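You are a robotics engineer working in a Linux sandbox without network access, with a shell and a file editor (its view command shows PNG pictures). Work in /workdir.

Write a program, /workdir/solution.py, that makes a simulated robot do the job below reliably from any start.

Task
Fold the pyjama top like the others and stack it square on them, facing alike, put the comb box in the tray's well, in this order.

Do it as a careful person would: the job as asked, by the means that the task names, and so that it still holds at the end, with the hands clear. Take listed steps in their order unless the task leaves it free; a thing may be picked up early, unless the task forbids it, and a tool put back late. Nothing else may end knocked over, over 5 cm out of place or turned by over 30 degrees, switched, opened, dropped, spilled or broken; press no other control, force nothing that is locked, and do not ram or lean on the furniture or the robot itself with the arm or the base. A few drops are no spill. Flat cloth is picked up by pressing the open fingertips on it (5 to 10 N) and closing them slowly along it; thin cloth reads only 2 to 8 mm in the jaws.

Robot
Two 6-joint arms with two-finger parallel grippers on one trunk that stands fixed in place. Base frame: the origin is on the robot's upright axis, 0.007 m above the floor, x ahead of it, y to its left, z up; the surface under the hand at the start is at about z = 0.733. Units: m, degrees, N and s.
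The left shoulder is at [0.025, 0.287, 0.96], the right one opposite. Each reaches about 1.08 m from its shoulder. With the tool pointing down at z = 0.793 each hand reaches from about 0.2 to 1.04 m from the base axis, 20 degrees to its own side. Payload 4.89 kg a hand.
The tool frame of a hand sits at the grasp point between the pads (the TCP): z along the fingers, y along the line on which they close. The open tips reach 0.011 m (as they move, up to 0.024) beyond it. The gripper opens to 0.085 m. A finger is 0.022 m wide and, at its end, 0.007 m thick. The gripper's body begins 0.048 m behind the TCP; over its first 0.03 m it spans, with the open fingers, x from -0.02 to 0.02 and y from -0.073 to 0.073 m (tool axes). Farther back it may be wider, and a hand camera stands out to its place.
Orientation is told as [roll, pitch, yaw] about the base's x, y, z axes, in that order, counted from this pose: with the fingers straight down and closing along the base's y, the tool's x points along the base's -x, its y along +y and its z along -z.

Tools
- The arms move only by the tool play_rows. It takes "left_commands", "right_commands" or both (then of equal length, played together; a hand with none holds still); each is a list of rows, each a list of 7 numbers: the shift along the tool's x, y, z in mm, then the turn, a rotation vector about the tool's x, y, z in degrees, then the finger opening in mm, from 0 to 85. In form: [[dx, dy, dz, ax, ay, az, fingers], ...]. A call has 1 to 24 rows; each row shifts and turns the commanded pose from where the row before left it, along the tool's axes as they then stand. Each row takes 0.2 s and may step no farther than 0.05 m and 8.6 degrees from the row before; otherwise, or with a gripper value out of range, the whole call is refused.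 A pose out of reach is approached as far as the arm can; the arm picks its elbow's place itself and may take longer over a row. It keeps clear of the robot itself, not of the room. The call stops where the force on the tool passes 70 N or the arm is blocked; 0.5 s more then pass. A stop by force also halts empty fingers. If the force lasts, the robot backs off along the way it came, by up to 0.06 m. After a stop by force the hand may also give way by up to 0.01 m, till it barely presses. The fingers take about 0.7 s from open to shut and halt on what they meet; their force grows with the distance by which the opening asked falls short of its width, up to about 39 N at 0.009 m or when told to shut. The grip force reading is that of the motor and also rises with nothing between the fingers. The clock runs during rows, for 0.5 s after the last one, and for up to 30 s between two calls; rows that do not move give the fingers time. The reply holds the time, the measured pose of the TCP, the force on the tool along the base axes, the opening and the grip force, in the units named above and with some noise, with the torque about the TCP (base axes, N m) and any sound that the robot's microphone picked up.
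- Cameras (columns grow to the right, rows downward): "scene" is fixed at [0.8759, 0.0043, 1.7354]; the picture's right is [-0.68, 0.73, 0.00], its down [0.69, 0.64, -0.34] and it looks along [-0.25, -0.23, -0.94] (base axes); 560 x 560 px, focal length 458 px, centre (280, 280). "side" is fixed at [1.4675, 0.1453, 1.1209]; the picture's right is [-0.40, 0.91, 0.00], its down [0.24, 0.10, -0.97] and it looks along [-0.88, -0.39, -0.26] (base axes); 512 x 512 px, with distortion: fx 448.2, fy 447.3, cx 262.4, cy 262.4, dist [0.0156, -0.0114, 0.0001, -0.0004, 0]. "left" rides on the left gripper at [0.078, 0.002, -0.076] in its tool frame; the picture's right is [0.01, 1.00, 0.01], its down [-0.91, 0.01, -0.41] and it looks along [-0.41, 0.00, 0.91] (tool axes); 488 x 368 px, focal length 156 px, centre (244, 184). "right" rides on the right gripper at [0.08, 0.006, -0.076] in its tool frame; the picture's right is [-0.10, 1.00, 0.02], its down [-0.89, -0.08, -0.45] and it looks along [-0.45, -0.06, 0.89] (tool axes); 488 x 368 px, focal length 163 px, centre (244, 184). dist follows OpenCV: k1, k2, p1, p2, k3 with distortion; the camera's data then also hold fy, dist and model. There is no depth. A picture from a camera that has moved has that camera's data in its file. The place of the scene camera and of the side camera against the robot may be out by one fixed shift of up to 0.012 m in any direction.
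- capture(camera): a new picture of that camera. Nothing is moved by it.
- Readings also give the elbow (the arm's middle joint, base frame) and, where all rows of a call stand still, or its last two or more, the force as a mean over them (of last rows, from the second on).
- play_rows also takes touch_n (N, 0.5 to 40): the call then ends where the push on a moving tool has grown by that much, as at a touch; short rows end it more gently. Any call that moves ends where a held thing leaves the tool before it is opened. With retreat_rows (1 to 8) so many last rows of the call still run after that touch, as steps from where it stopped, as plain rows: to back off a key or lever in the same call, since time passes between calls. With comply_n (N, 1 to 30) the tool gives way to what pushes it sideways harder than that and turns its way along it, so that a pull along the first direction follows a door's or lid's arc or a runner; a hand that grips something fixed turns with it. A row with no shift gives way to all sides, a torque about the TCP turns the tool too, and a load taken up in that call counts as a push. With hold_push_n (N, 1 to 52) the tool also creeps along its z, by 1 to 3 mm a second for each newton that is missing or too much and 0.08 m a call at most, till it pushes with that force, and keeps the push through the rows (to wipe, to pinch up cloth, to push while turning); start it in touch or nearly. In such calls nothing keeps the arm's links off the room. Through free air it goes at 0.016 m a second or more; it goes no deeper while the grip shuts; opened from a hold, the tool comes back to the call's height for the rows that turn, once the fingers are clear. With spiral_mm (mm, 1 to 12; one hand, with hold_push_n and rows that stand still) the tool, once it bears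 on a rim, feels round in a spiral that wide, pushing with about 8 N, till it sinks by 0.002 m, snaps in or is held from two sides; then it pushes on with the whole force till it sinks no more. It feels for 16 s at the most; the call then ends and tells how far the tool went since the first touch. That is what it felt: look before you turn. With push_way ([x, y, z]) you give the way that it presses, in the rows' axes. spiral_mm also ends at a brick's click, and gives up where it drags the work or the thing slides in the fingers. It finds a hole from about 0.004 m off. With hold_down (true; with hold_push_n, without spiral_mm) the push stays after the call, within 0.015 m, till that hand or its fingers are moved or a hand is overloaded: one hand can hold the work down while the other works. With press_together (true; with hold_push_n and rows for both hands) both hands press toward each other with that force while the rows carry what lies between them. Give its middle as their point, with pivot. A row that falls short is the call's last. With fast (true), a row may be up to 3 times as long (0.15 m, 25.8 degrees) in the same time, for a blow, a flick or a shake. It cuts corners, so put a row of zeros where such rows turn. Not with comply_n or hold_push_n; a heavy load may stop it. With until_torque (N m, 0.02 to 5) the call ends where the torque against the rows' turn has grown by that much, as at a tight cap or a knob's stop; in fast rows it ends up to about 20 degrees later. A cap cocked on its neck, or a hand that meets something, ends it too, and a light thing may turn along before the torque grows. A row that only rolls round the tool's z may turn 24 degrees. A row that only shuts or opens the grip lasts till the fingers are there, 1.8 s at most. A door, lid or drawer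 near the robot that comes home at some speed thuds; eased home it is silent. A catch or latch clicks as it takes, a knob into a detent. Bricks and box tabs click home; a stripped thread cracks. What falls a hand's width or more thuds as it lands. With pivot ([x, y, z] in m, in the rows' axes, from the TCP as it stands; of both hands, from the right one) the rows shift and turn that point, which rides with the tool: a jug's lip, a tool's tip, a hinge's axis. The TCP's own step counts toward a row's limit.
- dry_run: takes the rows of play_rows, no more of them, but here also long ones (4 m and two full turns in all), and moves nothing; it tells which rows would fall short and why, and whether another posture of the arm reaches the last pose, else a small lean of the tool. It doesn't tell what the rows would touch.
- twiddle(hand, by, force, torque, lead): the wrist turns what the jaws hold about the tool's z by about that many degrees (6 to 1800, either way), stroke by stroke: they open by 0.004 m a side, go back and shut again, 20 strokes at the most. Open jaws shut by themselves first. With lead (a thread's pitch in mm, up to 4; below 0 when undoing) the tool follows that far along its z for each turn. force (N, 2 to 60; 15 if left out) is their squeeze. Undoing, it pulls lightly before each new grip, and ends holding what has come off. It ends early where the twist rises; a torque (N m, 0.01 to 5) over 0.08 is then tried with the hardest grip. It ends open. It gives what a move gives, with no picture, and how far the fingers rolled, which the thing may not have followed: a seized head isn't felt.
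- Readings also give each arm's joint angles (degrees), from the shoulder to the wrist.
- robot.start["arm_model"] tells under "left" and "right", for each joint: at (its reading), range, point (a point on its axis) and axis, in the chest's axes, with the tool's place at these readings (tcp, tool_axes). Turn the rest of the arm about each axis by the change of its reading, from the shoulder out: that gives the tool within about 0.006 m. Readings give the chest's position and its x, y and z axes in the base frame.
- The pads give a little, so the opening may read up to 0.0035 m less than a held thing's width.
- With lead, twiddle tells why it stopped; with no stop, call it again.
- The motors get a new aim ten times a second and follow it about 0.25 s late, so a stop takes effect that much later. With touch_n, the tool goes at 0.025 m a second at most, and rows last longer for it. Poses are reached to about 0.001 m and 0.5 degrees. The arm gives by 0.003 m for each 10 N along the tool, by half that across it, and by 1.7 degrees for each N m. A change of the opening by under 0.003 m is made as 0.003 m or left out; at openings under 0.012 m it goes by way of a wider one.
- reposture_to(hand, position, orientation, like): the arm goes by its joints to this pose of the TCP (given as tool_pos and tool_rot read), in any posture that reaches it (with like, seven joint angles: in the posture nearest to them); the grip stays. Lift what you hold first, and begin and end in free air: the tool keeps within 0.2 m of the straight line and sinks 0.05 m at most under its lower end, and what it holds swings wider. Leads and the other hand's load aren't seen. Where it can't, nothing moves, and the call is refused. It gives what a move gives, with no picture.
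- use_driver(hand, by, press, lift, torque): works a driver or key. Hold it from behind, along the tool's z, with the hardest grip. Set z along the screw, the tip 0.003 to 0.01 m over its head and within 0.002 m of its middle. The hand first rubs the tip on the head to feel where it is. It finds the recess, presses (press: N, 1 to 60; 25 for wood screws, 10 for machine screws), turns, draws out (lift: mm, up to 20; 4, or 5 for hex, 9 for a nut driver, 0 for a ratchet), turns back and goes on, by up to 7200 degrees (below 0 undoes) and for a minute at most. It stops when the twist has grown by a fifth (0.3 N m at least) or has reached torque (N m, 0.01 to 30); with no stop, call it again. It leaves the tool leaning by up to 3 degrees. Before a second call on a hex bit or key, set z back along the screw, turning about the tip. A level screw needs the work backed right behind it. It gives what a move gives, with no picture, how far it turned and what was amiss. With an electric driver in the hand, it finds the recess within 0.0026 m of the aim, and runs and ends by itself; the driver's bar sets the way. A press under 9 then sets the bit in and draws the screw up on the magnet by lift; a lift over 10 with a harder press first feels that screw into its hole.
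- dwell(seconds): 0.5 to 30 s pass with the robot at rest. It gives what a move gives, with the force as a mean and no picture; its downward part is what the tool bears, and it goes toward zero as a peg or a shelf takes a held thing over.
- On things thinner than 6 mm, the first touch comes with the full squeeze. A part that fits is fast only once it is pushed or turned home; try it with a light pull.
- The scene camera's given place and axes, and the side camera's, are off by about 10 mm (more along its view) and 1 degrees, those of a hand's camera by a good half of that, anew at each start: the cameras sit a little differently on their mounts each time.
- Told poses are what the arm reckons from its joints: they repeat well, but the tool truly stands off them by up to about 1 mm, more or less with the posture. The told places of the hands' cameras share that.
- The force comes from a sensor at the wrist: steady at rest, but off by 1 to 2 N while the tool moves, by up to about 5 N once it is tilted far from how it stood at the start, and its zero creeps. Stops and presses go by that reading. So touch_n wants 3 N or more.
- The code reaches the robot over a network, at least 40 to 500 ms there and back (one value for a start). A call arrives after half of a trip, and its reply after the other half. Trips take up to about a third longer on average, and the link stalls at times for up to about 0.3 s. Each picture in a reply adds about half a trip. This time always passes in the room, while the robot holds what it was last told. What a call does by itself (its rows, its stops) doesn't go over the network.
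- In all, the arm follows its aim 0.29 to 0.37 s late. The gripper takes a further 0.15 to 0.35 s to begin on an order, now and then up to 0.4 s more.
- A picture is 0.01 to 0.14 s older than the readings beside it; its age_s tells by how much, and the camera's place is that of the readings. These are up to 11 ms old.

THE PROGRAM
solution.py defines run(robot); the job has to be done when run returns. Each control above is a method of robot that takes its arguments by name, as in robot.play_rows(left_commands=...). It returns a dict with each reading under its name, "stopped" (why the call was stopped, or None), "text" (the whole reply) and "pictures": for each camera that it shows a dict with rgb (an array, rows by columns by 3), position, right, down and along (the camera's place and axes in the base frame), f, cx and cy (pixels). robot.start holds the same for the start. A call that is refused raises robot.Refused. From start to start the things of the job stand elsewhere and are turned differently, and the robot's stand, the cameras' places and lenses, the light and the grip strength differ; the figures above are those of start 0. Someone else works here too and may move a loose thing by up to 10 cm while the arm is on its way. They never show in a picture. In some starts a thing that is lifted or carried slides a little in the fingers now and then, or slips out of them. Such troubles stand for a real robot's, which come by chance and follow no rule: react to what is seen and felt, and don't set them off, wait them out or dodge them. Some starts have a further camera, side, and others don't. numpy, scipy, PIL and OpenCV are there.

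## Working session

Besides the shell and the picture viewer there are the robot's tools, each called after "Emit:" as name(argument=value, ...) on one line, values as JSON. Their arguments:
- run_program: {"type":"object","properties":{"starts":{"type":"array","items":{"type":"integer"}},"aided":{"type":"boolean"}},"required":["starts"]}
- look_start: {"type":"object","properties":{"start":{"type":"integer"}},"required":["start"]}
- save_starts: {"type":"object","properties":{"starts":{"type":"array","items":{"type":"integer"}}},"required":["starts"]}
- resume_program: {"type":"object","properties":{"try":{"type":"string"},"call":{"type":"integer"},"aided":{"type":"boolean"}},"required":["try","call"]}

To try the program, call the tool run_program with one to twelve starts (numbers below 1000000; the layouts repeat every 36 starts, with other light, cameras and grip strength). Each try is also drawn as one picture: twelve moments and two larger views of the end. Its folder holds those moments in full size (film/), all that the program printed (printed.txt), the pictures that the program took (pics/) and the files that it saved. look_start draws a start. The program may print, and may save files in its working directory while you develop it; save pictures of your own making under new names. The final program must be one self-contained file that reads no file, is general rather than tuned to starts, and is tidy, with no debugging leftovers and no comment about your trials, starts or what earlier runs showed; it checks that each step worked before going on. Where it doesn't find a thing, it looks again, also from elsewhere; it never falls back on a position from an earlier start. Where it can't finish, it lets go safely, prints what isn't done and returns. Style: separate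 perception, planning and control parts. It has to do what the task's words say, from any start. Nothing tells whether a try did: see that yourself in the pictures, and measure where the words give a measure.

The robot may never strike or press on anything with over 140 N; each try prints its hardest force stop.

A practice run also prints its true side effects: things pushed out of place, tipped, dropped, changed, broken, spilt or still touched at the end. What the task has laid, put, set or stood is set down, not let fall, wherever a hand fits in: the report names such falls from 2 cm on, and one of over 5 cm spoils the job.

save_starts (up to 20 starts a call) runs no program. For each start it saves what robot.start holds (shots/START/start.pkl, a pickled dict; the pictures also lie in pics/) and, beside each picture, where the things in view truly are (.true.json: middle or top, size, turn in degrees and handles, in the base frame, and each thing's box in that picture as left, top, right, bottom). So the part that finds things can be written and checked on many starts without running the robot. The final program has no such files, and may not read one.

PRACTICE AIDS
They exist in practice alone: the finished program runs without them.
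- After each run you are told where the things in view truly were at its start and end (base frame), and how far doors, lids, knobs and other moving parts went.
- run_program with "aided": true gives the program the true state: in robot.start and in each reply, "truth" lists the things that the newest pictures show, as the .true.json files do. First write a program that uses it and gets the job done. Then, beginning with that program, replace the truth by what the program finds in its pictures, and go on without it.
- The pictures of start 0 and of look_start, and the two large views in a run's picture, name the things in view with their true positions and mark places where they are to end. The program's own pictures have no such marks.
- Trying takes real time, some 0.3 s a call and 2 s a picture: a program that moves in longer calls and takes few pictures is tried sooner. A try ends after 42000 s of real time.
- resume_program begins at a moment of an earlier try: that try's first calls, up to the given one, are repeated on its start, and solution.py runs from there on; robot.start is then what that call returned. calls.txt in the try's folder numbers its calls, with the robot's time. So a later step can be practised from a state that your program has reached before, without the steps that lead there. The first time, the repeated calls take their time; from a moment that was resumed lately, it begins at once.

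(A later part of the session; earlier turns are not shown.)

```bash
cd /workdir && cat src/46_fold.py src/80_job.py
```

```text
# =====================================================================================
# Planning: folds, and the way onto the pile
# =====================================================================================

@dataclass
class Stroke:
    """One hand or two pinch the cloth, carry it through some legs, and draw off it in a flat direction."""
    pinches: dict
    legs: list
    off: np.ndarray
    cost: float

    @property
    def end(self):
        return Frame(np.mean([aim.tips[:2] for aim in self.legs[-1].values()], axis=0), bearing(self.off))

    def joined(self, other):
        legs = [a | b for a, b in zip(self.legs, other.legs)]
        return Stroke(self.pinches | other.pinches, legs, self.off, self.cost + other.cost)


class Folder:
    """Plans the strokes that fold the top and that take it to the pile."""

    BITE = 0.012  # how far from the cloth's edge the fingertips hold it
    INSET, ASIDE = 0.02, 0.055  # where they hold a folded top: in from its folded edge, and out from its middle
    STRETCH = 1.08  # how far a hand reaches with it
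    DESCENT = ((0.19, 0.21, 25), (0.19, 0.16, 25), (0.15, 0.12, 25), (0.1, 0.08, 25), (0.05, 0.045, 25),
               (0.015, 0.024, 20), (0.0, 0.012, 15))

    def __init__(self, planner):
        self.planner, self.z = planner, planner.table.z

    def _reaching(self, hand, tips, axes):
        """The aim for these fingertips, tilted outward from these axes as far as reach needs; and that tilt."""
        reach = self.planner.reach[hand]
        for tilt in range(0, 80, 4):
            aim = Aim.tips_at(tips, turn_about(-at(across(reach.outward(tips))), tilt) @ axes)
            if reach.slack(aim.pos, aim.axes[:, 2]) > 0.015:
                break
        return aim, tilt

    def _stroke(self, hand, pinch, poses, off):
        """The stroke through these fingertips and axes, if the arm can make it."""
        reach = self.planner.reach[hand]
        aims, tilts = zip(*(self._reaching(hand, *pose) for pose in poses))
        rolls = np.array([reach.roll(aim.pos, aim.axes) for aim in (pinch.aim, *aims)])
        if (np.abs(rolls).max() < reach.ROLL_LIMIT and np.abs(np.diff(rolls)).max() < 120
                and all(self.planner.clear(hand, aim.shifted(0.006 * UP), 0.0) for aim in aims)):
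            cost = pinch.cost + max(tilts) / 100 + self.planner.distance(hand, aims[-1].pos)
            return Stroke({hand: pinch}, [{hand: aim} for aim in aims], off, cost)
        return None

    @staticmethod
    def _cheapest(strokes):
        return min(filter(None, strokes), key=lambda stroke: stroke.cost, default=None)

    def _turn_over(self, hand, pinch, start, end, height, slant, drag=0.0, bite=BITE):
        """The stroke that turns an edge over from its start to its end, after drawing all the cloth back by drag."""
        edge, span = Frame(start, bearing(end - start)), length(end - start)
        parts, radius = np.linspace(0, 1, 9)[1:], span / 2 - bite
        spots = np.column_stack([span / 2 - drag - radius * np.cos(np.pi * parts),
                                 min(0.8 * radius, 0.11) * np.sin(np.pi * parts) + height * parts, parts])
        if drag:
            spots = np.vstack([(bite, 0.012, 0.0), (bite - drag, 0.02, 0.0), spots])
        skew = wrap(bearing(pinch.inward) - edge.angle)
        poses = [(at(edge.place((x, 0.0)), self.z + z),
                  turn_about(at(heading(edge.angle + 90)), slant * np.clip(2 * part - 0.8, 0, 1))
                  @ turn_about(UP, -2 * skew * part) @ pinch.aim.axes) for x, z, part in spots]
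        return self._stroke(hand, pinch, poses, heading(edge.angle))

    def fold(self, start, end, height):
        """Turn the cloth's edge over from one place to another, with one hand."""
        return self._cheapest(self._turn_over(hand, pinch, start, end, height, 40) for hand in HANDS
                              for pinch in self.planner.pinches(hand, Grip(start, unit(start - end)), 30))

    def half_fold(self, starts, ends):
        """Turn the shoulders over onto the hem with both hands, having drawn the top near enough for that."""
        way = unit((ends - starts).sum(0))
        drag = next((drag for drag in np.arange(0, 0.16, 0.01)
                     if max(map(self.planner.distance, HANDS, ends - drag * way)) < 0.95), 0.16)
        options = [[self._turn_over(hand, pinch, start, end, 0.016, 25, drag, 0.022) for lean in range(0, 46, 9)
                    for pinch in self.planner.stances(hand, Grip(start, -way), 0, side * lean, 42)]
                   for hand, side, start, end in zip(HANDS, (1, -1), starts, ends)]
        DBG(drag=drag, options=list(map(len, options)))
        return self._together(options)

    def steered(self, stroke, aside):
        """The rest of a half fold, swung round the fold to end this much farther to the left, if the arms allow."""
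        pivot, turn = stroke.end.place((-0.16, 0.0)), np.degrees(aside / 0.16)
        swung = lambda aim: (at(Frame(pivot, turn).place(aim.tips[:2] - pivot), aim.tips[2]),
                             turn_about(UP, turn) @ aim.axes)
        legs = [{hand: self._reaching(hand, *swung(aim))[0] for hand, aim in leg.items()} for leg in stroke.legs]
        rolls = [self.planner.reach[hand].roll(aim.pos, aim.axes) for leg in legs for hand, aim in leg.items()]
        DBG(aside=aside, ok=self.planner.passable(legs), roll=np.abs(rolls).max())
        if self.planner.passable(legs) and np.abs(rolls).max() < Reach.ROLL_LIMIT:
            return replace(stroke, legs=legs, off=heading(bearing(stroke.off) + turn / 2))
        return self.steered(stroke, 0.7 * aside) if abs(aside) > 0.003 else stroke

    def _together(self, options):
        """The cheapest way to make one of each hand's strokes at the same time."""
        strokes = sorted((left.joined(right) for left, right in product(*options) if left and right),
                         key=lambda stroke: stroke.cost)
        return next((stroke for stroke in strokes if self.planner.passable(
            [{hand: pinch.aim for hand, pinch in stroke.pinches.items()}] + stroke.legs)), None)

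    def tray_for(self, packet):
        """Where the tray has to stand for both hands to reach over the pile."""
        tray = self.planner.tray
        spot = lambda run: tray.pile.place((run + self.INSET - packet.size[0] / 2, self.ASIDE))
        if self.planner.distance("left", spot(0.14)) < self.STRETCH:
            return tray
        return self.planner.tray_within(spot(0.17), self.STRETCH, packet)

    def _carries(self, hand, start, path):
        """One hand's strokes along a path of the folded edge: frames, distances ahead of them, heights and tilts."""
        side = 1 if hand == "left" else -1
        grip = Grip(start.place((-self.INSET, side * self.ASIDE)), -heading(start.angle))
        for lean in range(0, 46, 9):
            for pinch in self.planner.stances(hand, grip, 0, side * lean, 55, 35):
                poses = [(at(frame.place((ahead, side * self.ASIDE)), z),
                          turn_about(at(heading(frame.angle + 90)), -tilt)
                          @ turn_about(UP, frame.angle - start.angle) @ pinch.aim.axes)
                         for frame, ahead, z, tilt in path]
                yield self._stroke(hand, pinch, poses, -heading(path[-1][0].angle))

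    def stack(self, packet, pile):
        """Lift a folded top by its folded edge, and lay it on the pile from the collar's end back."""
        start, goal = (Frame(part.place((self.INSET - packet.size[0] / 2, 0.0)), part.angle) for part in (packet, pile))
        between = Frame((start.origin + goal.origin) / 2, start.angle + wrap(goal.angle - start.angle) / 2)
        for run in np.arange(0.19, 0.08, -0.01):
            path = [(start, 0.0, self.z + 0.04, 0), (start, 0.02, self.z + 0.13, 0), (start, 0.03, pile.z + 0.2, 0),
                    (between, run / 2, pile.z + 0.21, 10)]
            path += [(goal, min(ahead, run), pile.z + height, tilt) for ahead, height, tilt in self.DESCENT]
            if stroke := self._together([self._carries(hand, start, path) for hand in HANDS]):
                DBG(run=run)
                return stroke
        return None


# =====================================================================================
# The job
# =====================================================================================

class Scout:
    """Finds the things with the hands' cameras, and keeps the planner's picture of them fresh."""

    def __init__(self, arms):
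        self.eyes = Eyes(arms)
        for ahead in (0.8, 0.9, 0.72):
            views = self.eyes.survey(ahead)
            self.table = self.eyes.table
            if views and (tray := find_tray(views, self.table)):
                break
        else:
            raise Trouble("the table with the tray is not to be seen")
        self.planner = Planner(arms.reach, self.table, tray)
        self.hands = Hands(arms, self.planner)
        self.planner.box = self._box(views, self.table.centre, 1.0)
        self.top_place = (find_top(views, self.table, tray)[0] or self.table).centre
        KEEP('survey', views=views, table=self.table, tray=tray, box=self.planner.box, errors=self.eyes.errors)

    def look(self, hand, place, distance, roll=0.0):
        self.hands.fly({hand: self.planner.viewpoint(hand, place, distance, roll)})
        return self.eyes.view(hand)

    def top(self, distance=0.45, height=0.003):
        """The outline of the top on the table, and the views that show it."""
        views = []
        for hand, distance, roll in (("left", distance, 0), ("left", 0.53, 0), ("left", 0.53, 60), ("right", 0.53, 0)):
            views.append(self.look(hand, self.top_place, distance, roll))
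            shape, whole = find_top(views, self.table, self.planner.tray, height)
            self.top_place = (shape or self.table).centre
            if whole:
                break
        KEEP('look', views=views)
        return shape, views

    def face_up(self, lie):
        views = [self.look("left", lie.frame.place((0.32, 0.0)), 0.24)]
        clarity = neckline(views, Frame(lie.frame.place(lie.collar()), lie.frame.angle), self.table.z + 0.004)[0]
        KEEP('neck', views=views, frame=lie.frame, clarity=clarity)
        return bool(clarity > 0.025)

    def tray(self):
        """The tray as it now stands, and the views that show it."""
        for distance, roll in ((0.38, 0), (0.5, 0), (0.38, 0), (0.5, 60), (0.38, 0)):
            old = self.planner.tray
            views = [self.look("right", old.rim.centre, distance, roll)]
            tray = follow_tray(views, old)
            KEEP('tray', views=views, tray=tray)
            self.planner.tray = tray or old
            if tray and tray.shift_from(old) < 0.012:
                return tray, views
        raise Trouble("the tray is not to be seen")

    def pile(self):
        tray, views = self.tray()
        tray.pile = measure_pile(views, tray, tray.pile.z) or tray.pile
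        return tray.pile

    def _box(self, views, place, within):
        grid = Grid(self.table.centre, self.table.size - 0.01, 0.001, self.table.angle)
        allowed = (length(grid.places() - place) < within) & (self.planner.tray.pile.outside(grid.places()) > 0.005)
        box = find_box(views, grid, self.table.z, allowed)
        if box and self.planner.tray.rim.outside(box.centre) < 0:
            return find_box(views, grid, self.table.z + FLOOR_HEIGHT, allowed)
        return box

    def box(self):
        """The comb box from near by: sought where it was last seen, then all over the table."""
        table, last = self.table, self.planner.box
        spots = [(last.centre, 0.25), (last.centre, 0.45)] if last else []
        spots += [(table.place((ahead, aside)), 0.45) for ahead in (-0.2, 0.05) for aside in (-0.4, 0.0, 0.4)]
        for place, distance in spots:
            for _ in range(3):
                views = [self.look("right", place, distance)]
                box = self._box(views, place, 1.2 * distance)
                KEEP('box', views=views, box=box)
                if not box:
                    break
                if distance < 0.3 and length(box.centre - place) < 0.05:
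                    self.planner.box = box
                    return box
                place, distance = box.centre, 0.25
        raise Trouble("the comb box is not to be seen")


class Job:
    """The steps of the job. Each looks first, and looks again to see that it worked."""

    def __init__(self, robot):
        self.scout = Scout(Arms(robot))
        self.hands, self.planner = self.scout.hands, self.scout.planner
        self.pattern, self.folder = Pattern(), Folder(self.planner)
        self.home, self.stacked = None, False

    def recover(self, trouble):
        print(f"Trying again: {trouble}.")
        LOG('TROUBLE', trouble)
        self.hands.put_down()

    def top(self, *how):
        shape, views = self.scout.top(*how)
        if not shape:
            raise Trouble("the top is not on the table")
        return shape, views

    def clear_tray(self):
        """Take the top back to the table if it has been stacked, or has fallen onto the tray."""
        for _ in range(4):
            tray, views = self.scout.tray()
            stray = stray_cloth(views, tray)
            LOG('stray', stray, self.stacked)
            if (stray is None and not self.stacked) or self.scout.top()[0]:
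                self.stacked = False
                return
            self.hands.pluck("right", tray.pile.centre if stray is None else stray)
        raise Trouble("the top would not come off the tray")

    def spread(self):
        """Hang the top up and lay it out until it lies smooth, face down, with its collar toward the robot."""
        spreader, face_up = Spreader(self.planner), None
        for _ in range(20):
            lie = self.pattern.fits(self.top()[0])[0]
            LOG('expected', face_up)
            face_up = self.scout.face_up(lie) if lie.shows_collar() else face_up
            LOG('area', lie.shape.area, 'score', lie.score, 'face up', face_up, lie.frame)
            smooth = spreader.tried[-1:] == ["last"] and not spreader.failed and lie.score > 0.85
            if smooth and lie.shows_collar() and not face_up:
                return lie.centred()
            hanging = spreader.choose(lie, face_up)
            if not hanging:
                raise Trouble("the top is out of reach")
            try:
                laying = self.hands.hang_and_lay(hanging)
                self.scout.top_place = laying.holds[-1].frame.place((laying.drape.depth / 2, 0.0))
                face_up, spreader.failed = laying.drape.face_up, []
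            except Trouble as trouble:
                self.recover(trouble)
                face_up, spreader.failed = None, spreader.failed + [hanging.name]
        raise Trouble("the top would not lie flat")

    def fold(self, lie, plans, height):
        """Make the first of these folds, each from one spot of the pattern to another, that is within reach."""
        for start, end in plans:
            if stroke := self.folder.fold(*lie.frame.place([start, end]), height):
                LOG('fold', list(stroke.pinches), start, np.array(end), stroke.cost)
                self.hands.stroke(stroke)
                self.scout.top_place = lie.frame.place((0.28, 0.0))
                return replace(lie, shape=self.top(0.35, 0.005)[0])
        raise Trouble("a fold is out of reach")

    def fold_sides(self, lie, width):
        """Turn each side in, then its sleeve, and its hem's corner if that stayed behind."""
        for side in (1, -1):
            seams = [lie.edge((station, 0.0), (0, side)) for station in np.arange(0.08, 0.15, 0.015)]
            lie = self.fold(lie, [(seam, (seam[0], side * width - seam[1])) for seam in seams], 0.012)
            cuff, shoulder = lie.outermost(side, 0.16, 0.33), np.array([0.366, side * width / 2])
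            lie = self.fold(lie, [(cuff, shoulder + min(length(cuff - shoulder), 0.163) * heading(-128 * side))], 0.016)
            corner = lie.outermost(side, -0.05, 0.1)
            if side * corner[1] > width / 2 + 0.015:
                lie = self.fold(lie, [(corner, (corner[0] / 2, side * (width - Pattern.HEM[1])))], 0.012)
        beyond = lie.sides() - width / 2
        LOG('strip', beyond.min(1), beyond.max(1))
        if beyond.min() < -0.018 or beyond.max() > 0.024:
            raise Trouble("the top's sides are not straight")
        return lie

    def fold_in_half(self, lie, leniency):
        """Turn the shoulders over onto the hem. Gives the outline of the folded top, if it is neat."""
        hem, collar = lie.edge((0.1, 0.0), (-1, 0)), lie.collar()
        middle = np.mean([lie.edge((collar[0] - 0.05, 0.0), (0, side))[1] for side in (1, -1)])
        starts = np.array([lie.edge((0.3, middle + aside), (1, 0)) for aside in (-0.056, 0.056)])
        ends = starts * (-1, 1) + (hem[0] + starts[:, 0].mean(), 0.0)
        LOG('half', hem, collar, starts.ravel())
        stroke = self.folder.half_fold(lie.frame.place(starts), lie.frame.place(ends))
        if not stroke:
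            raise Trouble("a fold is out of reach")
        self.hands.pinch(stroke.pinches, enough=0.0022)
        self.hands.carry(stroke.legs[:5])
        views = [self.scout.eyes.view(hand) for hand in HANDS]
        KEEP('mid', views=views, stroke=stroke)
        drift = strip_middle(views, Frame(stroke.end.place((-0.03, 0.0)), stroke.end.angle),
                             lie.sides()[:, 1:6].sum(0).mean(), self.planner.table.z + 0.005)
        stroke = self.folder.steered(replace(stroke, legs=stroke.legs[5:]), drift - 0.005)
        self.hands.finish(stroke)
        self.scout.top_place = stroke.end.place((-0.08, 0.0))
        return self.packet(bearing(stroke.off), leniency)

    def packet(self, angle, leniency):
        shape, views = self.top(0.33, PACKET_HEIGHT)
        packet = shape.oblong(angle, self.planner.table.z + PACKET_HEIGHT)
        if not packet:
            raise Trouble("the folded top has no straight sides")
        found = flaws(views, shape, packet, self.planner.tray.pile.size - 0.005)
        flaw = max(found, key=found.get)
        if found[flaw] > leniency:
            raise Trouble(f"the top is badly folded: {flaw}")
        return packet

    def slide_tray(self, goal):
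        for _ in range(4):
            if self.planner.tray.shift_from(goal) < 0.015:
                return
            if not (aims := self.planner.tray_aims("right", goal)):
                break
            try:
                self.hands.slide("right", *aims)
                self.planner.tray = goal
            except Trouble as trouble:
                self.recover(trouble)
            self.scout.tray()
        raise Trouble("the tray would not slide")

    def return_tray(self):
        if self.home:
            self.scout.tray()
            self.slide_tray(self.home)
            self.home = None

    def stack(self, packet):
        """Lay the folded top on the pile, having drawn the tray nearer if both hands do not reach over it."""
        self.scout.pile()
        if self.folder.tray_for(packet) is not self.planner.tray:
            self.home = self.planner.tray
            self.scout.box()
            self.slide_tray(self.folder.tray_for(packet))
            self.scout.pile()
        packet, pile = self.packet(packet.angle, 2.0), self.planner.tray.pile
        LOG('transfer', packet, pile)
        if not (stroke := self.folder.stack(packet, pile)):
            raise Trouble("the pile is out of reach")
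        self.stacked = True
        self.hands.stroke(stroke)

    def check_stack(self, leniency):
        tray, views = self.scout.tray()
        KEEP('pile', views=views, pile=tray.pile)
        shape = find_stacked(views, tray.pile)
        packet = shape and shape.oblong(tray.pile.angle, tray.pile.z + PACKET_HEIGHT)
        if not packet:
            raise Trouble("the stacked top has no straight sides")
        found = flaws(views, shape, packet, tray.pile.size + 0.003)
        found["it lies askew"] = np.abs(tray.pile.outside(packet.corners())).max() / 0.025
        flaw = max(found, key=found.get)
        if found[flaw] > leniency:
            raise Trouble(f"the top lies badly on the pile: {flaw}")
        if found[flaw] > 1:
            print(f"The top is on the pile, but not quite neatly: {flaw}.")

    def fold_and_stack(self):
        """Spread, fold and stack the top, and begin anew whenever that does not come out neat."""
        width = self.scout.pile().size[1] - 0.014
        for leniency in (0.9, 0.9, 1.0, 1.0, 1.1, 1.2, 1.6):
            try:
                self.clear_tray()
                self.return_tray()
                self.stack(self.fold_in_half(self.fold_sides(self.spread(), width), leniency))
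                self.check_stack(leniency + 0.1)
                return
            except Trouble as trouble:
                self.recover(trouble)
        self.return_tray()
        raise Trouble("the top would not fold and stack neatly")

    def take_box(self, box, hand, play, squeeze):
        """Hover over the box, see that it is still there, and carry it to the well."""
        if not (aims := self.planner.box_aims(hand, box)):
            raise Trouble("the comb box is out of reach")
        take = replace(aims[0], opening=1000 * BOX_SIZE[1] + play)
        self.hands.fly({hand: self.planner.above(hand, take, 0.11)})
        if not shows_box(self.scout.eyes.view(hand), box):
            raise Trouble("the comb box has been moved")
        self.hands.move_box(hand, take, aims[1], squeeze)
        self.planner.box = replace(box, centre=self.planner.tray.well.centre, angle=self.planner.tray.well.angle + 90)

    def box_in_well(self):
        tray, box = self.scout.tray()[0], self.scout.box()
        LOG('box', box, tray.well.outside(box.corners()).max())
        return tray.well.outside(box.corners()).max() < 0.0

    def put_box(self):
        """Take the box to the well until it is seen there: at first with wide fingers and the lightest squeeze."""
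        grips = [(22, 1.2), (22, 1.2), (22, 1.6), (12, 1.6), (22, 2.0), (12, 2.0), (22, 3.0), (12, 3.0)]
        while not self.box_in_well():
            if not grips:
                raise Trouble("the comb box would not go into the well")
            try:
                self.take_box(self.planner.box, "right", *grips.pop(0))
            except Trouble as trouble:
                self.recover(trouble)

    def withdraw(self):
        self.hands.fly({})


def run(robot):
    steps = [(Job.fold_and_stack, "the pyjama top is not neatly folded and stacked"),
             (Job.return_tray, "the tray may not be back in its place"),
             (Job.put_box, "the comb box is not in the well"),
             (Job.withdraw, "the hands are not at rest")]
    job = None
    try:
        job = Job(robot)
        while steps:
            steps[0][0](job)
            steps.pop(0)
    except (Trouble, robot.Refused) as trouble:
        print(f"Stopped, as {trouble}: {'; '.join(undone for _, undone in steps)}.")
        if job:
            job.hands.put_down()
```

```bash
cd /workdir && cat src/20_cloth.py && cat src/14_things.py
```

```text
# =====================================================================================
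# Perception: the pyjama top
# =====================================================================================

@dataclass
class Grip:
    """A spot on the cloth's outline, and the direction in which it points away from the cloth."""
    place: np.ndarray
    outward: np.ndarray
    sharpness: float = 0.0


class Shape:
    """The outline of the top as it lies."""

    def __init__(self, grid, mask):
        self.grid, mask = grid, np.pad(mask[1:-1, 1:-1], 1)
        self.places = grid.places()[mask]
        self.centre, self.area = self.places.mean(0), mask.sum() * grid.step ** 2
        self.depth = grid.step * (ndimage.distance_transform_edt(mask) - ndimage.distance_transform_edt(~mask)
                                  - mask + 0.5)
        contour = max(cv2.findContours(mask.astype(np.uint8), cv2.RETR_EXTERNAL, cv2.CHAIN_APPROX_NONE)[0], key=len)
        self.outline = grid.place(ndimage.gaussian_filter1d(contour[:, 0].astype(float), 1.0, axis=0, mode="wrap"))
        self.slope = -unit(np.stack(np.gradient(blur(self.depth, 3))[::-1], -1)) @ grid.axes
        self.normals = self.slope[contour[:, 0, 1], contour[:, 0, 0]]

    def grip(self, place, sharpness=0.0):
        return Grip(place, unit(place - self.places[length(self.places - place) < 0.035].mean(0)), sharpness)

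    def extreme(self, way, near=None, within=0.04):
        """The spot that lies farthest in a direction, perhaps only of those near a place."""
        outline = self.outline
        if near is not None:
            outline = outline[length(outline - near) < within + length(outline - near).min()]
        return self.grip(outline[np.argmax(outline @ way)])

    def oblong(self, angle, z=0.0):
        """The oblong, of about this bearing, whose sides run along the outline."""
        for _ in range(2):
            local = Frame(self.centre, angle).local(self.outline)
            sides = [local[(self.normals @ heading(angle + 90 * i) > 0.6) & (np.abs(local[:, 1 - i % 2]) < 0.06)]
                     for i in range(4)]
            if min(map(len, sides)) < 10:
                return None
            angle += np.degrees(np.mean([np.polyfit(*side.T, 1)[0] for side in sides[1::2]]))
        high, low = np.reshape([np.median(side[:, i % 2]) for i, side in enumerate(sides)], (2, 2))
        return Oblong(Frame(self.centre, angle).place((high + low) / 2), angle, high - low, z)

    def tips(self):
        """The spots that stick out, the sharpest first: sharp is what leads in a wide range of directions."""
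        leaders = self.outline[np.argmax(self.outline @ heading(np.arange(0, 360, 2)).T, axis=0)]
        tips = []
        while len(leaders):
            close = length(leaders[:, None] - leaders) < 0.014
            group = close[np.argmax(close.sum(1))]
            tips.append(self.grip(np.median(leaders[group], axis=0), 2.0 * group.sum()))
            leaders = leaders[~group]
        return tips[:1] + [tip for tip in tips[1:] if tip.sharpness >= 16]


def find_top(views, table, tray, height=0.003):
    """The largest patch of cloth that is not the pile, and whether the views show all of it."""
    grid = Grid(table.centre, table.size - 0.008, 0.002, table.angle)
    cloth, seen = cloth_map(views, grid, table.z + height)
    for view in views:
        shadow = view.cast(view.project(at(tray.rim.corners(-0.012), table.z + 0.035)), table.z)
        outline = cv2.convexHull(np.vstack([shadow, tray.rim.corners()]).astype(np.float32))[:, 0]
        cloth &= ~grid.paint(outline)
    blobs = pieces(grow(grow(cloth, -2), 2))
    if not blobs or blobs[0].sum() * grid.step ** 2 < 0.008:
        return None, False
    mask = ndimage.binary_fill_holes(pieces(cloth & grow(blobs[0], 3))[0])
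    return Shape(grid, mask), not (grow(mask, 3) & ~seen).any()


class Pattern:
    """The cut of a flat top: x runs from the middle of the hem to the collar, y to the left."""

    HEM, ARMPIT, CUFF, SLEEVE, SHOULDER, NECK = HALF = np.array(
        [(0.0, 0.140), (0.225, 0.144), (0.215, 0.183), (0.290, 0.213), (0.338, 0.122), (0.382, 0.048)])
    OUTLINE = np.vstack([HALF, [(0.375, 0.0)], HALF[::-1] * (1, -1)])
    MIDDLE, WAIST = np.array([(0.19, 0.0), (0.075, 0.141)])

    def __init__(self):
        self.grid = Grid(self.MIDDLE, 1.0, 0.002)
        self.shape = Shape(self.grid, self.grid.paint(self.OUTLINE))

    def scores(self, shape, poses, tolerance):
        """For poses (x, y, bearing): the length of outline that the shape shares with the pattern, less what spills."""
        places, normals = shape.outline[::4], shape.normals[::4]
        axes = heading(poses[:, 2:] + (0, 90))
        local = np.einsum("pnj,pij->pni", places - poses[:, None, :2], axes)
        columns, rows = np.moveaxis(np.round(self.grid.cell(local)).astype(int).clip(0, self.grid.rows - 1), -1, 0)
        depth = self.shape.depth[rows, columns]
        alike = np.einsum("pni,pij,nj->pn", self.shape.slope[rows, columns], axes, normals).clip(0) ** 8
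        return 0.009 * (alike / (1 + (depth / tolerance) ** 2) - 0.6 * (-depth / 0.04 - 0.3).clip(0, 1)).sum(1)

    def fits(self, shape):
        """The ways in which the pattern can lie on the shape, the best first."""
        poses = np.array([(*(tip.place - Frame(0, angle).place(corner * (1, side))), angle)
                          for tip, side in product(shape.tips(), (1, -1))
                          for corner, points in ((self.HEM, 135), (self.SLEEVE, 75), (self.NECK, 15))
                          for angle in bearing(tip.outward) - side * points + np.arange(-48, 49, 4)])
        fits, nudges = [], np.array(list(product((0, -1, 1), repeat=3))) * (1, 1, 250)
        poses = poses[np.argsort(-self.scores(shape, poses, 0.015))]
        while len(fits) < 6 and len(poses):
            pose = poses[0]
            for step in (0.012, 0.008, 0.008, 0.004, 0.004, 0.004, 0.002, 0.002):
                scores = self.scores(shape, pose + step * nudges, 0.01)
                pose = pose + step * nudges[np.argmax(scores)]
            fits.append(Lie(shape, Frame(pose[:2], wrap(pose[2])), scores.max()))
            poses = poses[1:][(length(poses[1:, :2] - pose[:2]) > 0.06) | (np.abs(wrap(poses[1:, 2] - pose[2])) > 22)]
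        return sorted(fits, key=lambda lie: -lie.score)


@dataclass
class Lie:
    """One reading of how the top lies: the frame of its pattern, and the length of outline that agrees with it."""
    shape: Shape
    frame: Frame
    score: float

    def corner(self, spot):
        """The grip at a corner of the pattern, if one shows near where it should be."""
        place = self.frame.place(spot)
        way = unit(place - self.frame.place(Pattern.MIDDLE))
        tips = [tip for tip in self.shape.tips() if tip.sharpness > 50 and length(tip.place - place) < 0.075]
        if tips:
            return min(tips, key=lambda tip: length(tip.place - place))
        grip = self.shape.extreme(way, place, 0.03)
        return grip if length(grip.place - place) < 0.04 else None

    def shoulder(self, spot):
        """The grip at a shoulder of the pattern, if the cloth's edge runs there."""
        edge = self.edge(spot - (0.07, 0), (1, 0))
        outward = heading(self.frame.angle + 15 * np.sign(spot[1]))
        return Grip(self.frame.place(edge), outward) if abs(edge[0] - spot[0]) < 0.035 else None

    def outermost(self, side, low, high):
        """The spot of the outline, between two stations on the axis, that lies farthest out on one side."""
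        local = self.frame.local(self.shape.outline)
        return local[np.argmax(side * local[:, 1] - (local[:, 0] < low) - (local[:, 0] > high))]

    def edge(self, start, way):
        """Where a line from a spot of the pattern leaves the cloth, all in the pattern's frame."""
        line = np.asarray(start) + np.outer(np.arange(0, 0.3, 0.001), unit(way))
        return line[np.argmax(self.shape.grid.sample(self.shape.depth, self.frame.place(line)) < 0)]

    def centred(self):
        """This lie, with its axis through the middles of the waist and the neck, and its origin on the hem."""
        horns = [self.shape.extreme(heading(self.frame.angle + 15 * side),
                                    self.frame.place(Pattern.NECK * (1, side)), 0.025)
                 for side in (1, -1)]
        seams = [self.edge((x, 0.0), (0, side)) for x in (0.06, 0.1) for side in (1, -1)]
        waist = self.frame.place(np.mean(seams, axis=0))
        lie = replace(self, frame=Frame(waist, bearing((horns[0].place + horns[1].place) / 2 - waist)))
        return replace(lie, frame=Frame(lie.frame.place(lie.edge((0.0, 0.0), (-1, 0))), lie.frame.angle))

    def collar(self):
        """The middle of the collar's edge."""
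        return self.edge((0.25, 0.0), (1, 0))

    def sides(self):
        """How far the cloth reaches to the left and to the right of the axis, from the hem to the shoulders."""
        stations = np.arange(0.02, 0.32, 0.01)
        return np.array([[self.edge((x, 0.0), (0, side))[1] * side for x in stations] for side in (1, -1)])

    def shows_collar(self):
        return self.score > 0.55 and self.collar()[0] > 0.34


def neckline(views, collar, z, doubt=0.0):
    """How clearly the front's round neckline shows behind a frame at the collar's edge, and how far to its left."""
    grid = Grid(collar.origin, 0.28, 0.001, collar.angle)
    shade = blend(views, grid, z, _bands)[0]
    shifts = lambda most: np.linspace(-most, most, 1 + 2 * round(most / 0.003))
    depths, half_widths = np.arange(0.038, 0.066, 0.003), (0.044, 0.05, 0.056)
    arcs = np.array(list(product(shifts(doubt), shifts(0.024 + doubt / 2), depths, half_widths)))
    spots = arcs[:, None, :2] + arcs[:, None, 2:] * heading(np.linspace(115, 245, 27))
    marks = -grid.sample(shade, collar.place(spots))
    clarity = np.percentile(marks, 30, axis=1)
    return clarity.max(), arcs[np.argmax(clarity), 1]


def strip_middle(views, frame, width, z):
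    """How far to the left of a frame a strip of this width lies, by the side edge that each hand's camera sees."""
    grid = Grid(frame.origin, (0.04, 0.3), 0.001, frame.angle)
    middles = []
    for view, side in zip(views, (1, -1)):
        cloth, seen = (mask[::side] for mask in cloth_map([view], grid, z))
        edges = np.nonzero(cloth[:-1] & ~cloth[1:] & grow(seen, -4)[1:])[0] * grid.step - 0.149
        edges = edges[np.abs(edges - width / 2) < 0.05]
        if len(edges) > 20:
            middles.append(side * (np.median(edges) - width / 2))
    DBG(middles=np.round(middles, 3))
    return np.mean(middles) if middles else 0.0


def find_stacked(views, pile):
    """The outline of the pile with what lies on it."""
    grid = Grid(pile.centre, 0.44, 0.002, pile.angle)
    blobs = pieces(grow(grow(cloth_map(views, grid, pile.z + PACKET_HEIGHT)[0], -2), 2))
    return Shape(grid, ndimage.binary_fill_holes(blobs[0])) if blobs else None


def stray_cloth(views, tray):
    """A spot in the midst of any cloth that lies on the tray beside the pile."""
    if shape := find_stacked(views, tray.pile):
        stray = shape.places[(tray.pile.outside(shape.places) > 0.03) & (tray.rim.outside(shape.places) < 0)]
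        if len(stray) > 200:
            return stray[np.argmin(length(stray - stray.mean(0)))]
    return None


def flaws(views, shape, packet, size):
    """The ways in which a folded top differs from a neat one of this size, each as a share of what is allowed."""
    beyond = packet.outside(shape.outline)
    collar = Frame(packet.place((packet.size[0] / 2 - 0.01, 0.0)), packet.angle)
    clarity, aside = neckline(views, collar, packet.z + 0.012, 0.027)
    found = {"a part sticks out": beyond.max() / 0.014,
            "it is not square": -beyond.min() / 0.024,
            "its size is wrong": np.abs(packet.size - size).max() / 0.02,
            "its collar is off the middle": abs(aside) / 0.021,
            "its collar does not show": 0.012 / max(clarity, 0.003)}
    DBG(size=packet.size, flaws=np.round(list(found.values()), 2), aside=aside)
    return found


# =====================================================================================
# Perception: tray, pile and comb box
# =====================================================================================

@dataclass
class Tray:
    """The rim's bearing points away from the well, and the pile's toward its collar."""
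    rim: Oblong
    well: Oblong
    pile: Oblong = None
    clarity: float = 0.0

    def moved(self, centre, angle):
        """This tray with its rim at another place and bearing."""
        move = lambda part: replace(part, centre=Frame(centre, angle).place(self.rim.local(part.centre)),
                                    angle=part.angle + angle - self.rim.angle)
        return Tray(move(self.rim), move(self.well), move(self.pile), self.clarity)

    def shift_from(self, other):
        return length(self.rim.corners() - other.rim.corners()).max()


def _ridges(view, rgb, seen):
    light = np.log(rgb.sum(-1))
    return (blur(light, 1.2) - blur(light, 3.0)).clip(-0.06, 0.06), grow(seen & (view.clothness(rgb) < 0.6), -5)


def fit_tray(views, middle, z):
    """The tray round a pile: the tops of its rim and of its divider are five thin, bright lines."""
    grid = Grid(middle, 0.58, 0.001)
    ridges = blend(views, grid, z + RIM_HEIGHT, _ridges)[0].astype(np.float32)

    def line_pair(profile, low, high, gaps):
        return max((np.max(score := profile[low:high] + profile[low + gap:high + gap]), low + np.argmax(score), gap)
                   for gap in gaps)

    def fit(angle):
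        turned = Grid(middle, (0.52, 0.38), 0.001, angle)
        image = grid.redraw(ridges, turned)
        lengthwise, crosswise = image[95:285].mean(0), image[:, 70:380].mean(1)
        ends, near, depth = line_pair(lengthwise, 20, 100, range(62, 80))
        sides, right, width = line_pair(crosswise, 40, 115, range(200, 256))
        far = near + 315 + np.argmax(lengthwise[near + 315:near + 372])
        oblong = lambda span, wall: Oblong(turned.place([near + span / 2, right + width / 2]), angle,
                                           np.array([span, width]) / 1000 + wall, z + RIM_HEIGHT)
        return Tray(oblong(far - near, 0.005), oblong(depth, -0.005), clarity=(ends + sides + lengthwise[far]) / 5)

    best = lambda angles: max(map(fit, angles), key=lambda tray: tray.clarity)
    return best(best(np.arange(-180, 180, 1.5)).rim.angle + np.arange(-1.5, 1.6, 0.25))


def follow_tray(views, tray):
    """Where a known tray now stands, with its pile; None if its five lines do not show near where it was."""
    rim = tray.rim
    grid, stencil = Grid(rim.centre, 0.75, 0.001), Grid(rim.centre, rim.size + 0.01, 0.001, rim.angle)
    ridges = blend(views, grid, rim.z, _ridges)[0].astype(np.float32)
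    places = stencil.places()
    off_line = np.minimum(abs(rim.outside(places) + 0.0025), abs(tray.well.outside(places) - 0.0025))
    lines = (1 - off_line / 0.0012).clip(0)

    def fit(angle):
        turned = Grid(rim.centre, rim.size + 0.25, 0.001, angle)
        scores = cv2.matchTemplate(grid.redraw(ridges, turned), (lines / lines.sum()).astype(np.float32), cv2.TM_CCORR)
        _, clarity, _, corner = cv2.minMaxLoc(scores)
        return clarity, angle, turned.place(corner + stencil.cell(rim.centre))

    best = lambda angles: max(map(fit, angles), key=lambda found: found[0])
    clarity, angle, centre = best(best(rim.angle + np.arange(-45, 46, 1.5))[1] + np.arange(-1, 1.1, 0.25))
    DBG(follow=clarity, shift=centre - rim.centre, turn=angle - rim.angle)
    return tray.moved(centre, angle) if clarity > 0.008 else None


def cloth_map(views, grid, z):
    """Where the views show cloth on a level plane, and what they show of that plane at all."""
    share, seen = blend(views, grid, z, lambda view, rgb, seen: (view.clothness(rgb).clip(-0.1, 1.0), seen))
    return blur(share, 0.0015 / grid.step) > 0.45, seen


def _bands(view, rgb, seen):
    """How much brighter each spot of cloth is than the cloth round it."""
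    cloth = grow(seen & (view.clothness(rgb) > 0.6), -2)
    mean = lambda sigma: blur(np.log(rgb.sum(-1)) * cloth, sigma) / (blur(cloth, sigma) + 1e-6)
    return mean(3) - mean(9), cloth


def measure_pile(views, tray, z):
    """The pile's outline, with its bearing toward the edge that has the collar's dark band in its middle."""
    grid = Grid(tray.rim.centre, tray.rim.size + 0.02, 0.001, tray.rim.angle)
    blobs = pieces(grow(grow(cloth_map(views, grid, z)[0], -8), 8))
    if not blobs:
        return None
    local = tray.rim.local(grid.places()[blobs[0]])
    low, high = np.percentile(local, [0.2, 99.8], axis=0)
    pile = Oblong(tray.rim.place((low + high) / 2), tray.rim.angle, high - low, z)
    shade = blend(views, grid, z, _bands)[0]
    arc = heading(np.linspace(110, 250, 25))

    def collar(end):
        return max(-grid.sample(shade, pile.place(end * (arc * (depth, 0.05) + (pile.size[0] / 2, 0)))).mean()
                   for depth in np.arange(0.035, 0.07, 0.003))

    DBG(collar=np.round([collar(1), collar(-1)], 3))
    return pile if collar(1) >= collar(-1) else replace(pile, angle=pile.angle + 180)


def find_tray(views, table):
    """The tray, as what lies round one of the patches of cloth."""
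    grid = Grid(table.centre, table.size, 0.004, table.angle)
    blobs = pieces(grow(cloth_map(views, grid, table.z + PILE_HEIGHT)[0], -12))
    trays = [fit_tray(views, grid.places()[blob].mean(0), table.z) for blob in blobs[:3]]
    DBG(clarity=[round(float(t.clarity), 4) for t in trays])
    tray = max(trays, key=lambda tray: tray.clarity, default=None)
    if tray is None or tray.clarity < 0.008:
        return None
    tray.pile = measure_pile(views, tray, table.z + PILE_HEIGHT)
    return tray if tray.pile else None


def _pallor(view, rgb, seen):
    """How much more blue light a spot has than the wood, unless it is blue cloth."""
    return np.where(rgb[..., 0] > 0.85 * view.wood[0], (rgb[..., 2] - view.wood[2]) / view.wood.mean(), 0.0), seen


def find_box(views, grid, z, allowed):
    """The comb box's top: a pale oblong of about its size, in the allowed part of the map."""
    pallor, seen = blend(views, grid, z + BOX_HEIGHT, _pallor)
    pallor = blur(pallor * (seen & allowed), 0.001 / grid.step)
    broad = blur(pallor, 0.008 / grid.step)
    for _ in range(4):
        peak = np.unravel_index(np.argmax(broad), broad.shape)
        if broad[peak] < 0.1:
            break
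        labels = ndimage.label(grow(grow(pallor > 0.55 * broad[peak], 0.003 / grid.step), -0.003 / grid.step))[0]
        blob = ndimage.binary_fill_holes(labels == max(labels[peak], 1))
        places = grid.places()[blob]
        spread, axes = np.linalg.eigh(np.cov(places.T))
        box = Oblong(places.mean(0), bearing(axes[:, 1]), np.sqrt(12 * spread[::-1]), z + BOX_HEIGHT)
        if np.all(np.abs(box.size - BOX_SIZE) < (0.022, 0.012)):
            return box
        broad[grow(blob, 0.02 / grid.step)] = 0
    return None


def shows_box(view, box):
    """Whether the box still lies where it did: paler just inside its long sides than just outside, in shade or not."""
    grid = Grid(box.centre, 0.16, 0.001)
    blue = blur(view.plan(grid, box.z)[0][..., 2], 1.0)
    sides = np.array(list(product(np.linspace(-0.4, 0.4, 12), (-0.5, 0.5))))
    inside, outside = (grid.sample(blue, box.place(sides * (box.size + (0.0, wider)))) for wider in (-0.008, 0.008))
    DBG(sides=np.percentile(inside / outside, 15))
    return np.percentile(inside / outside, 15) > 1.1
```

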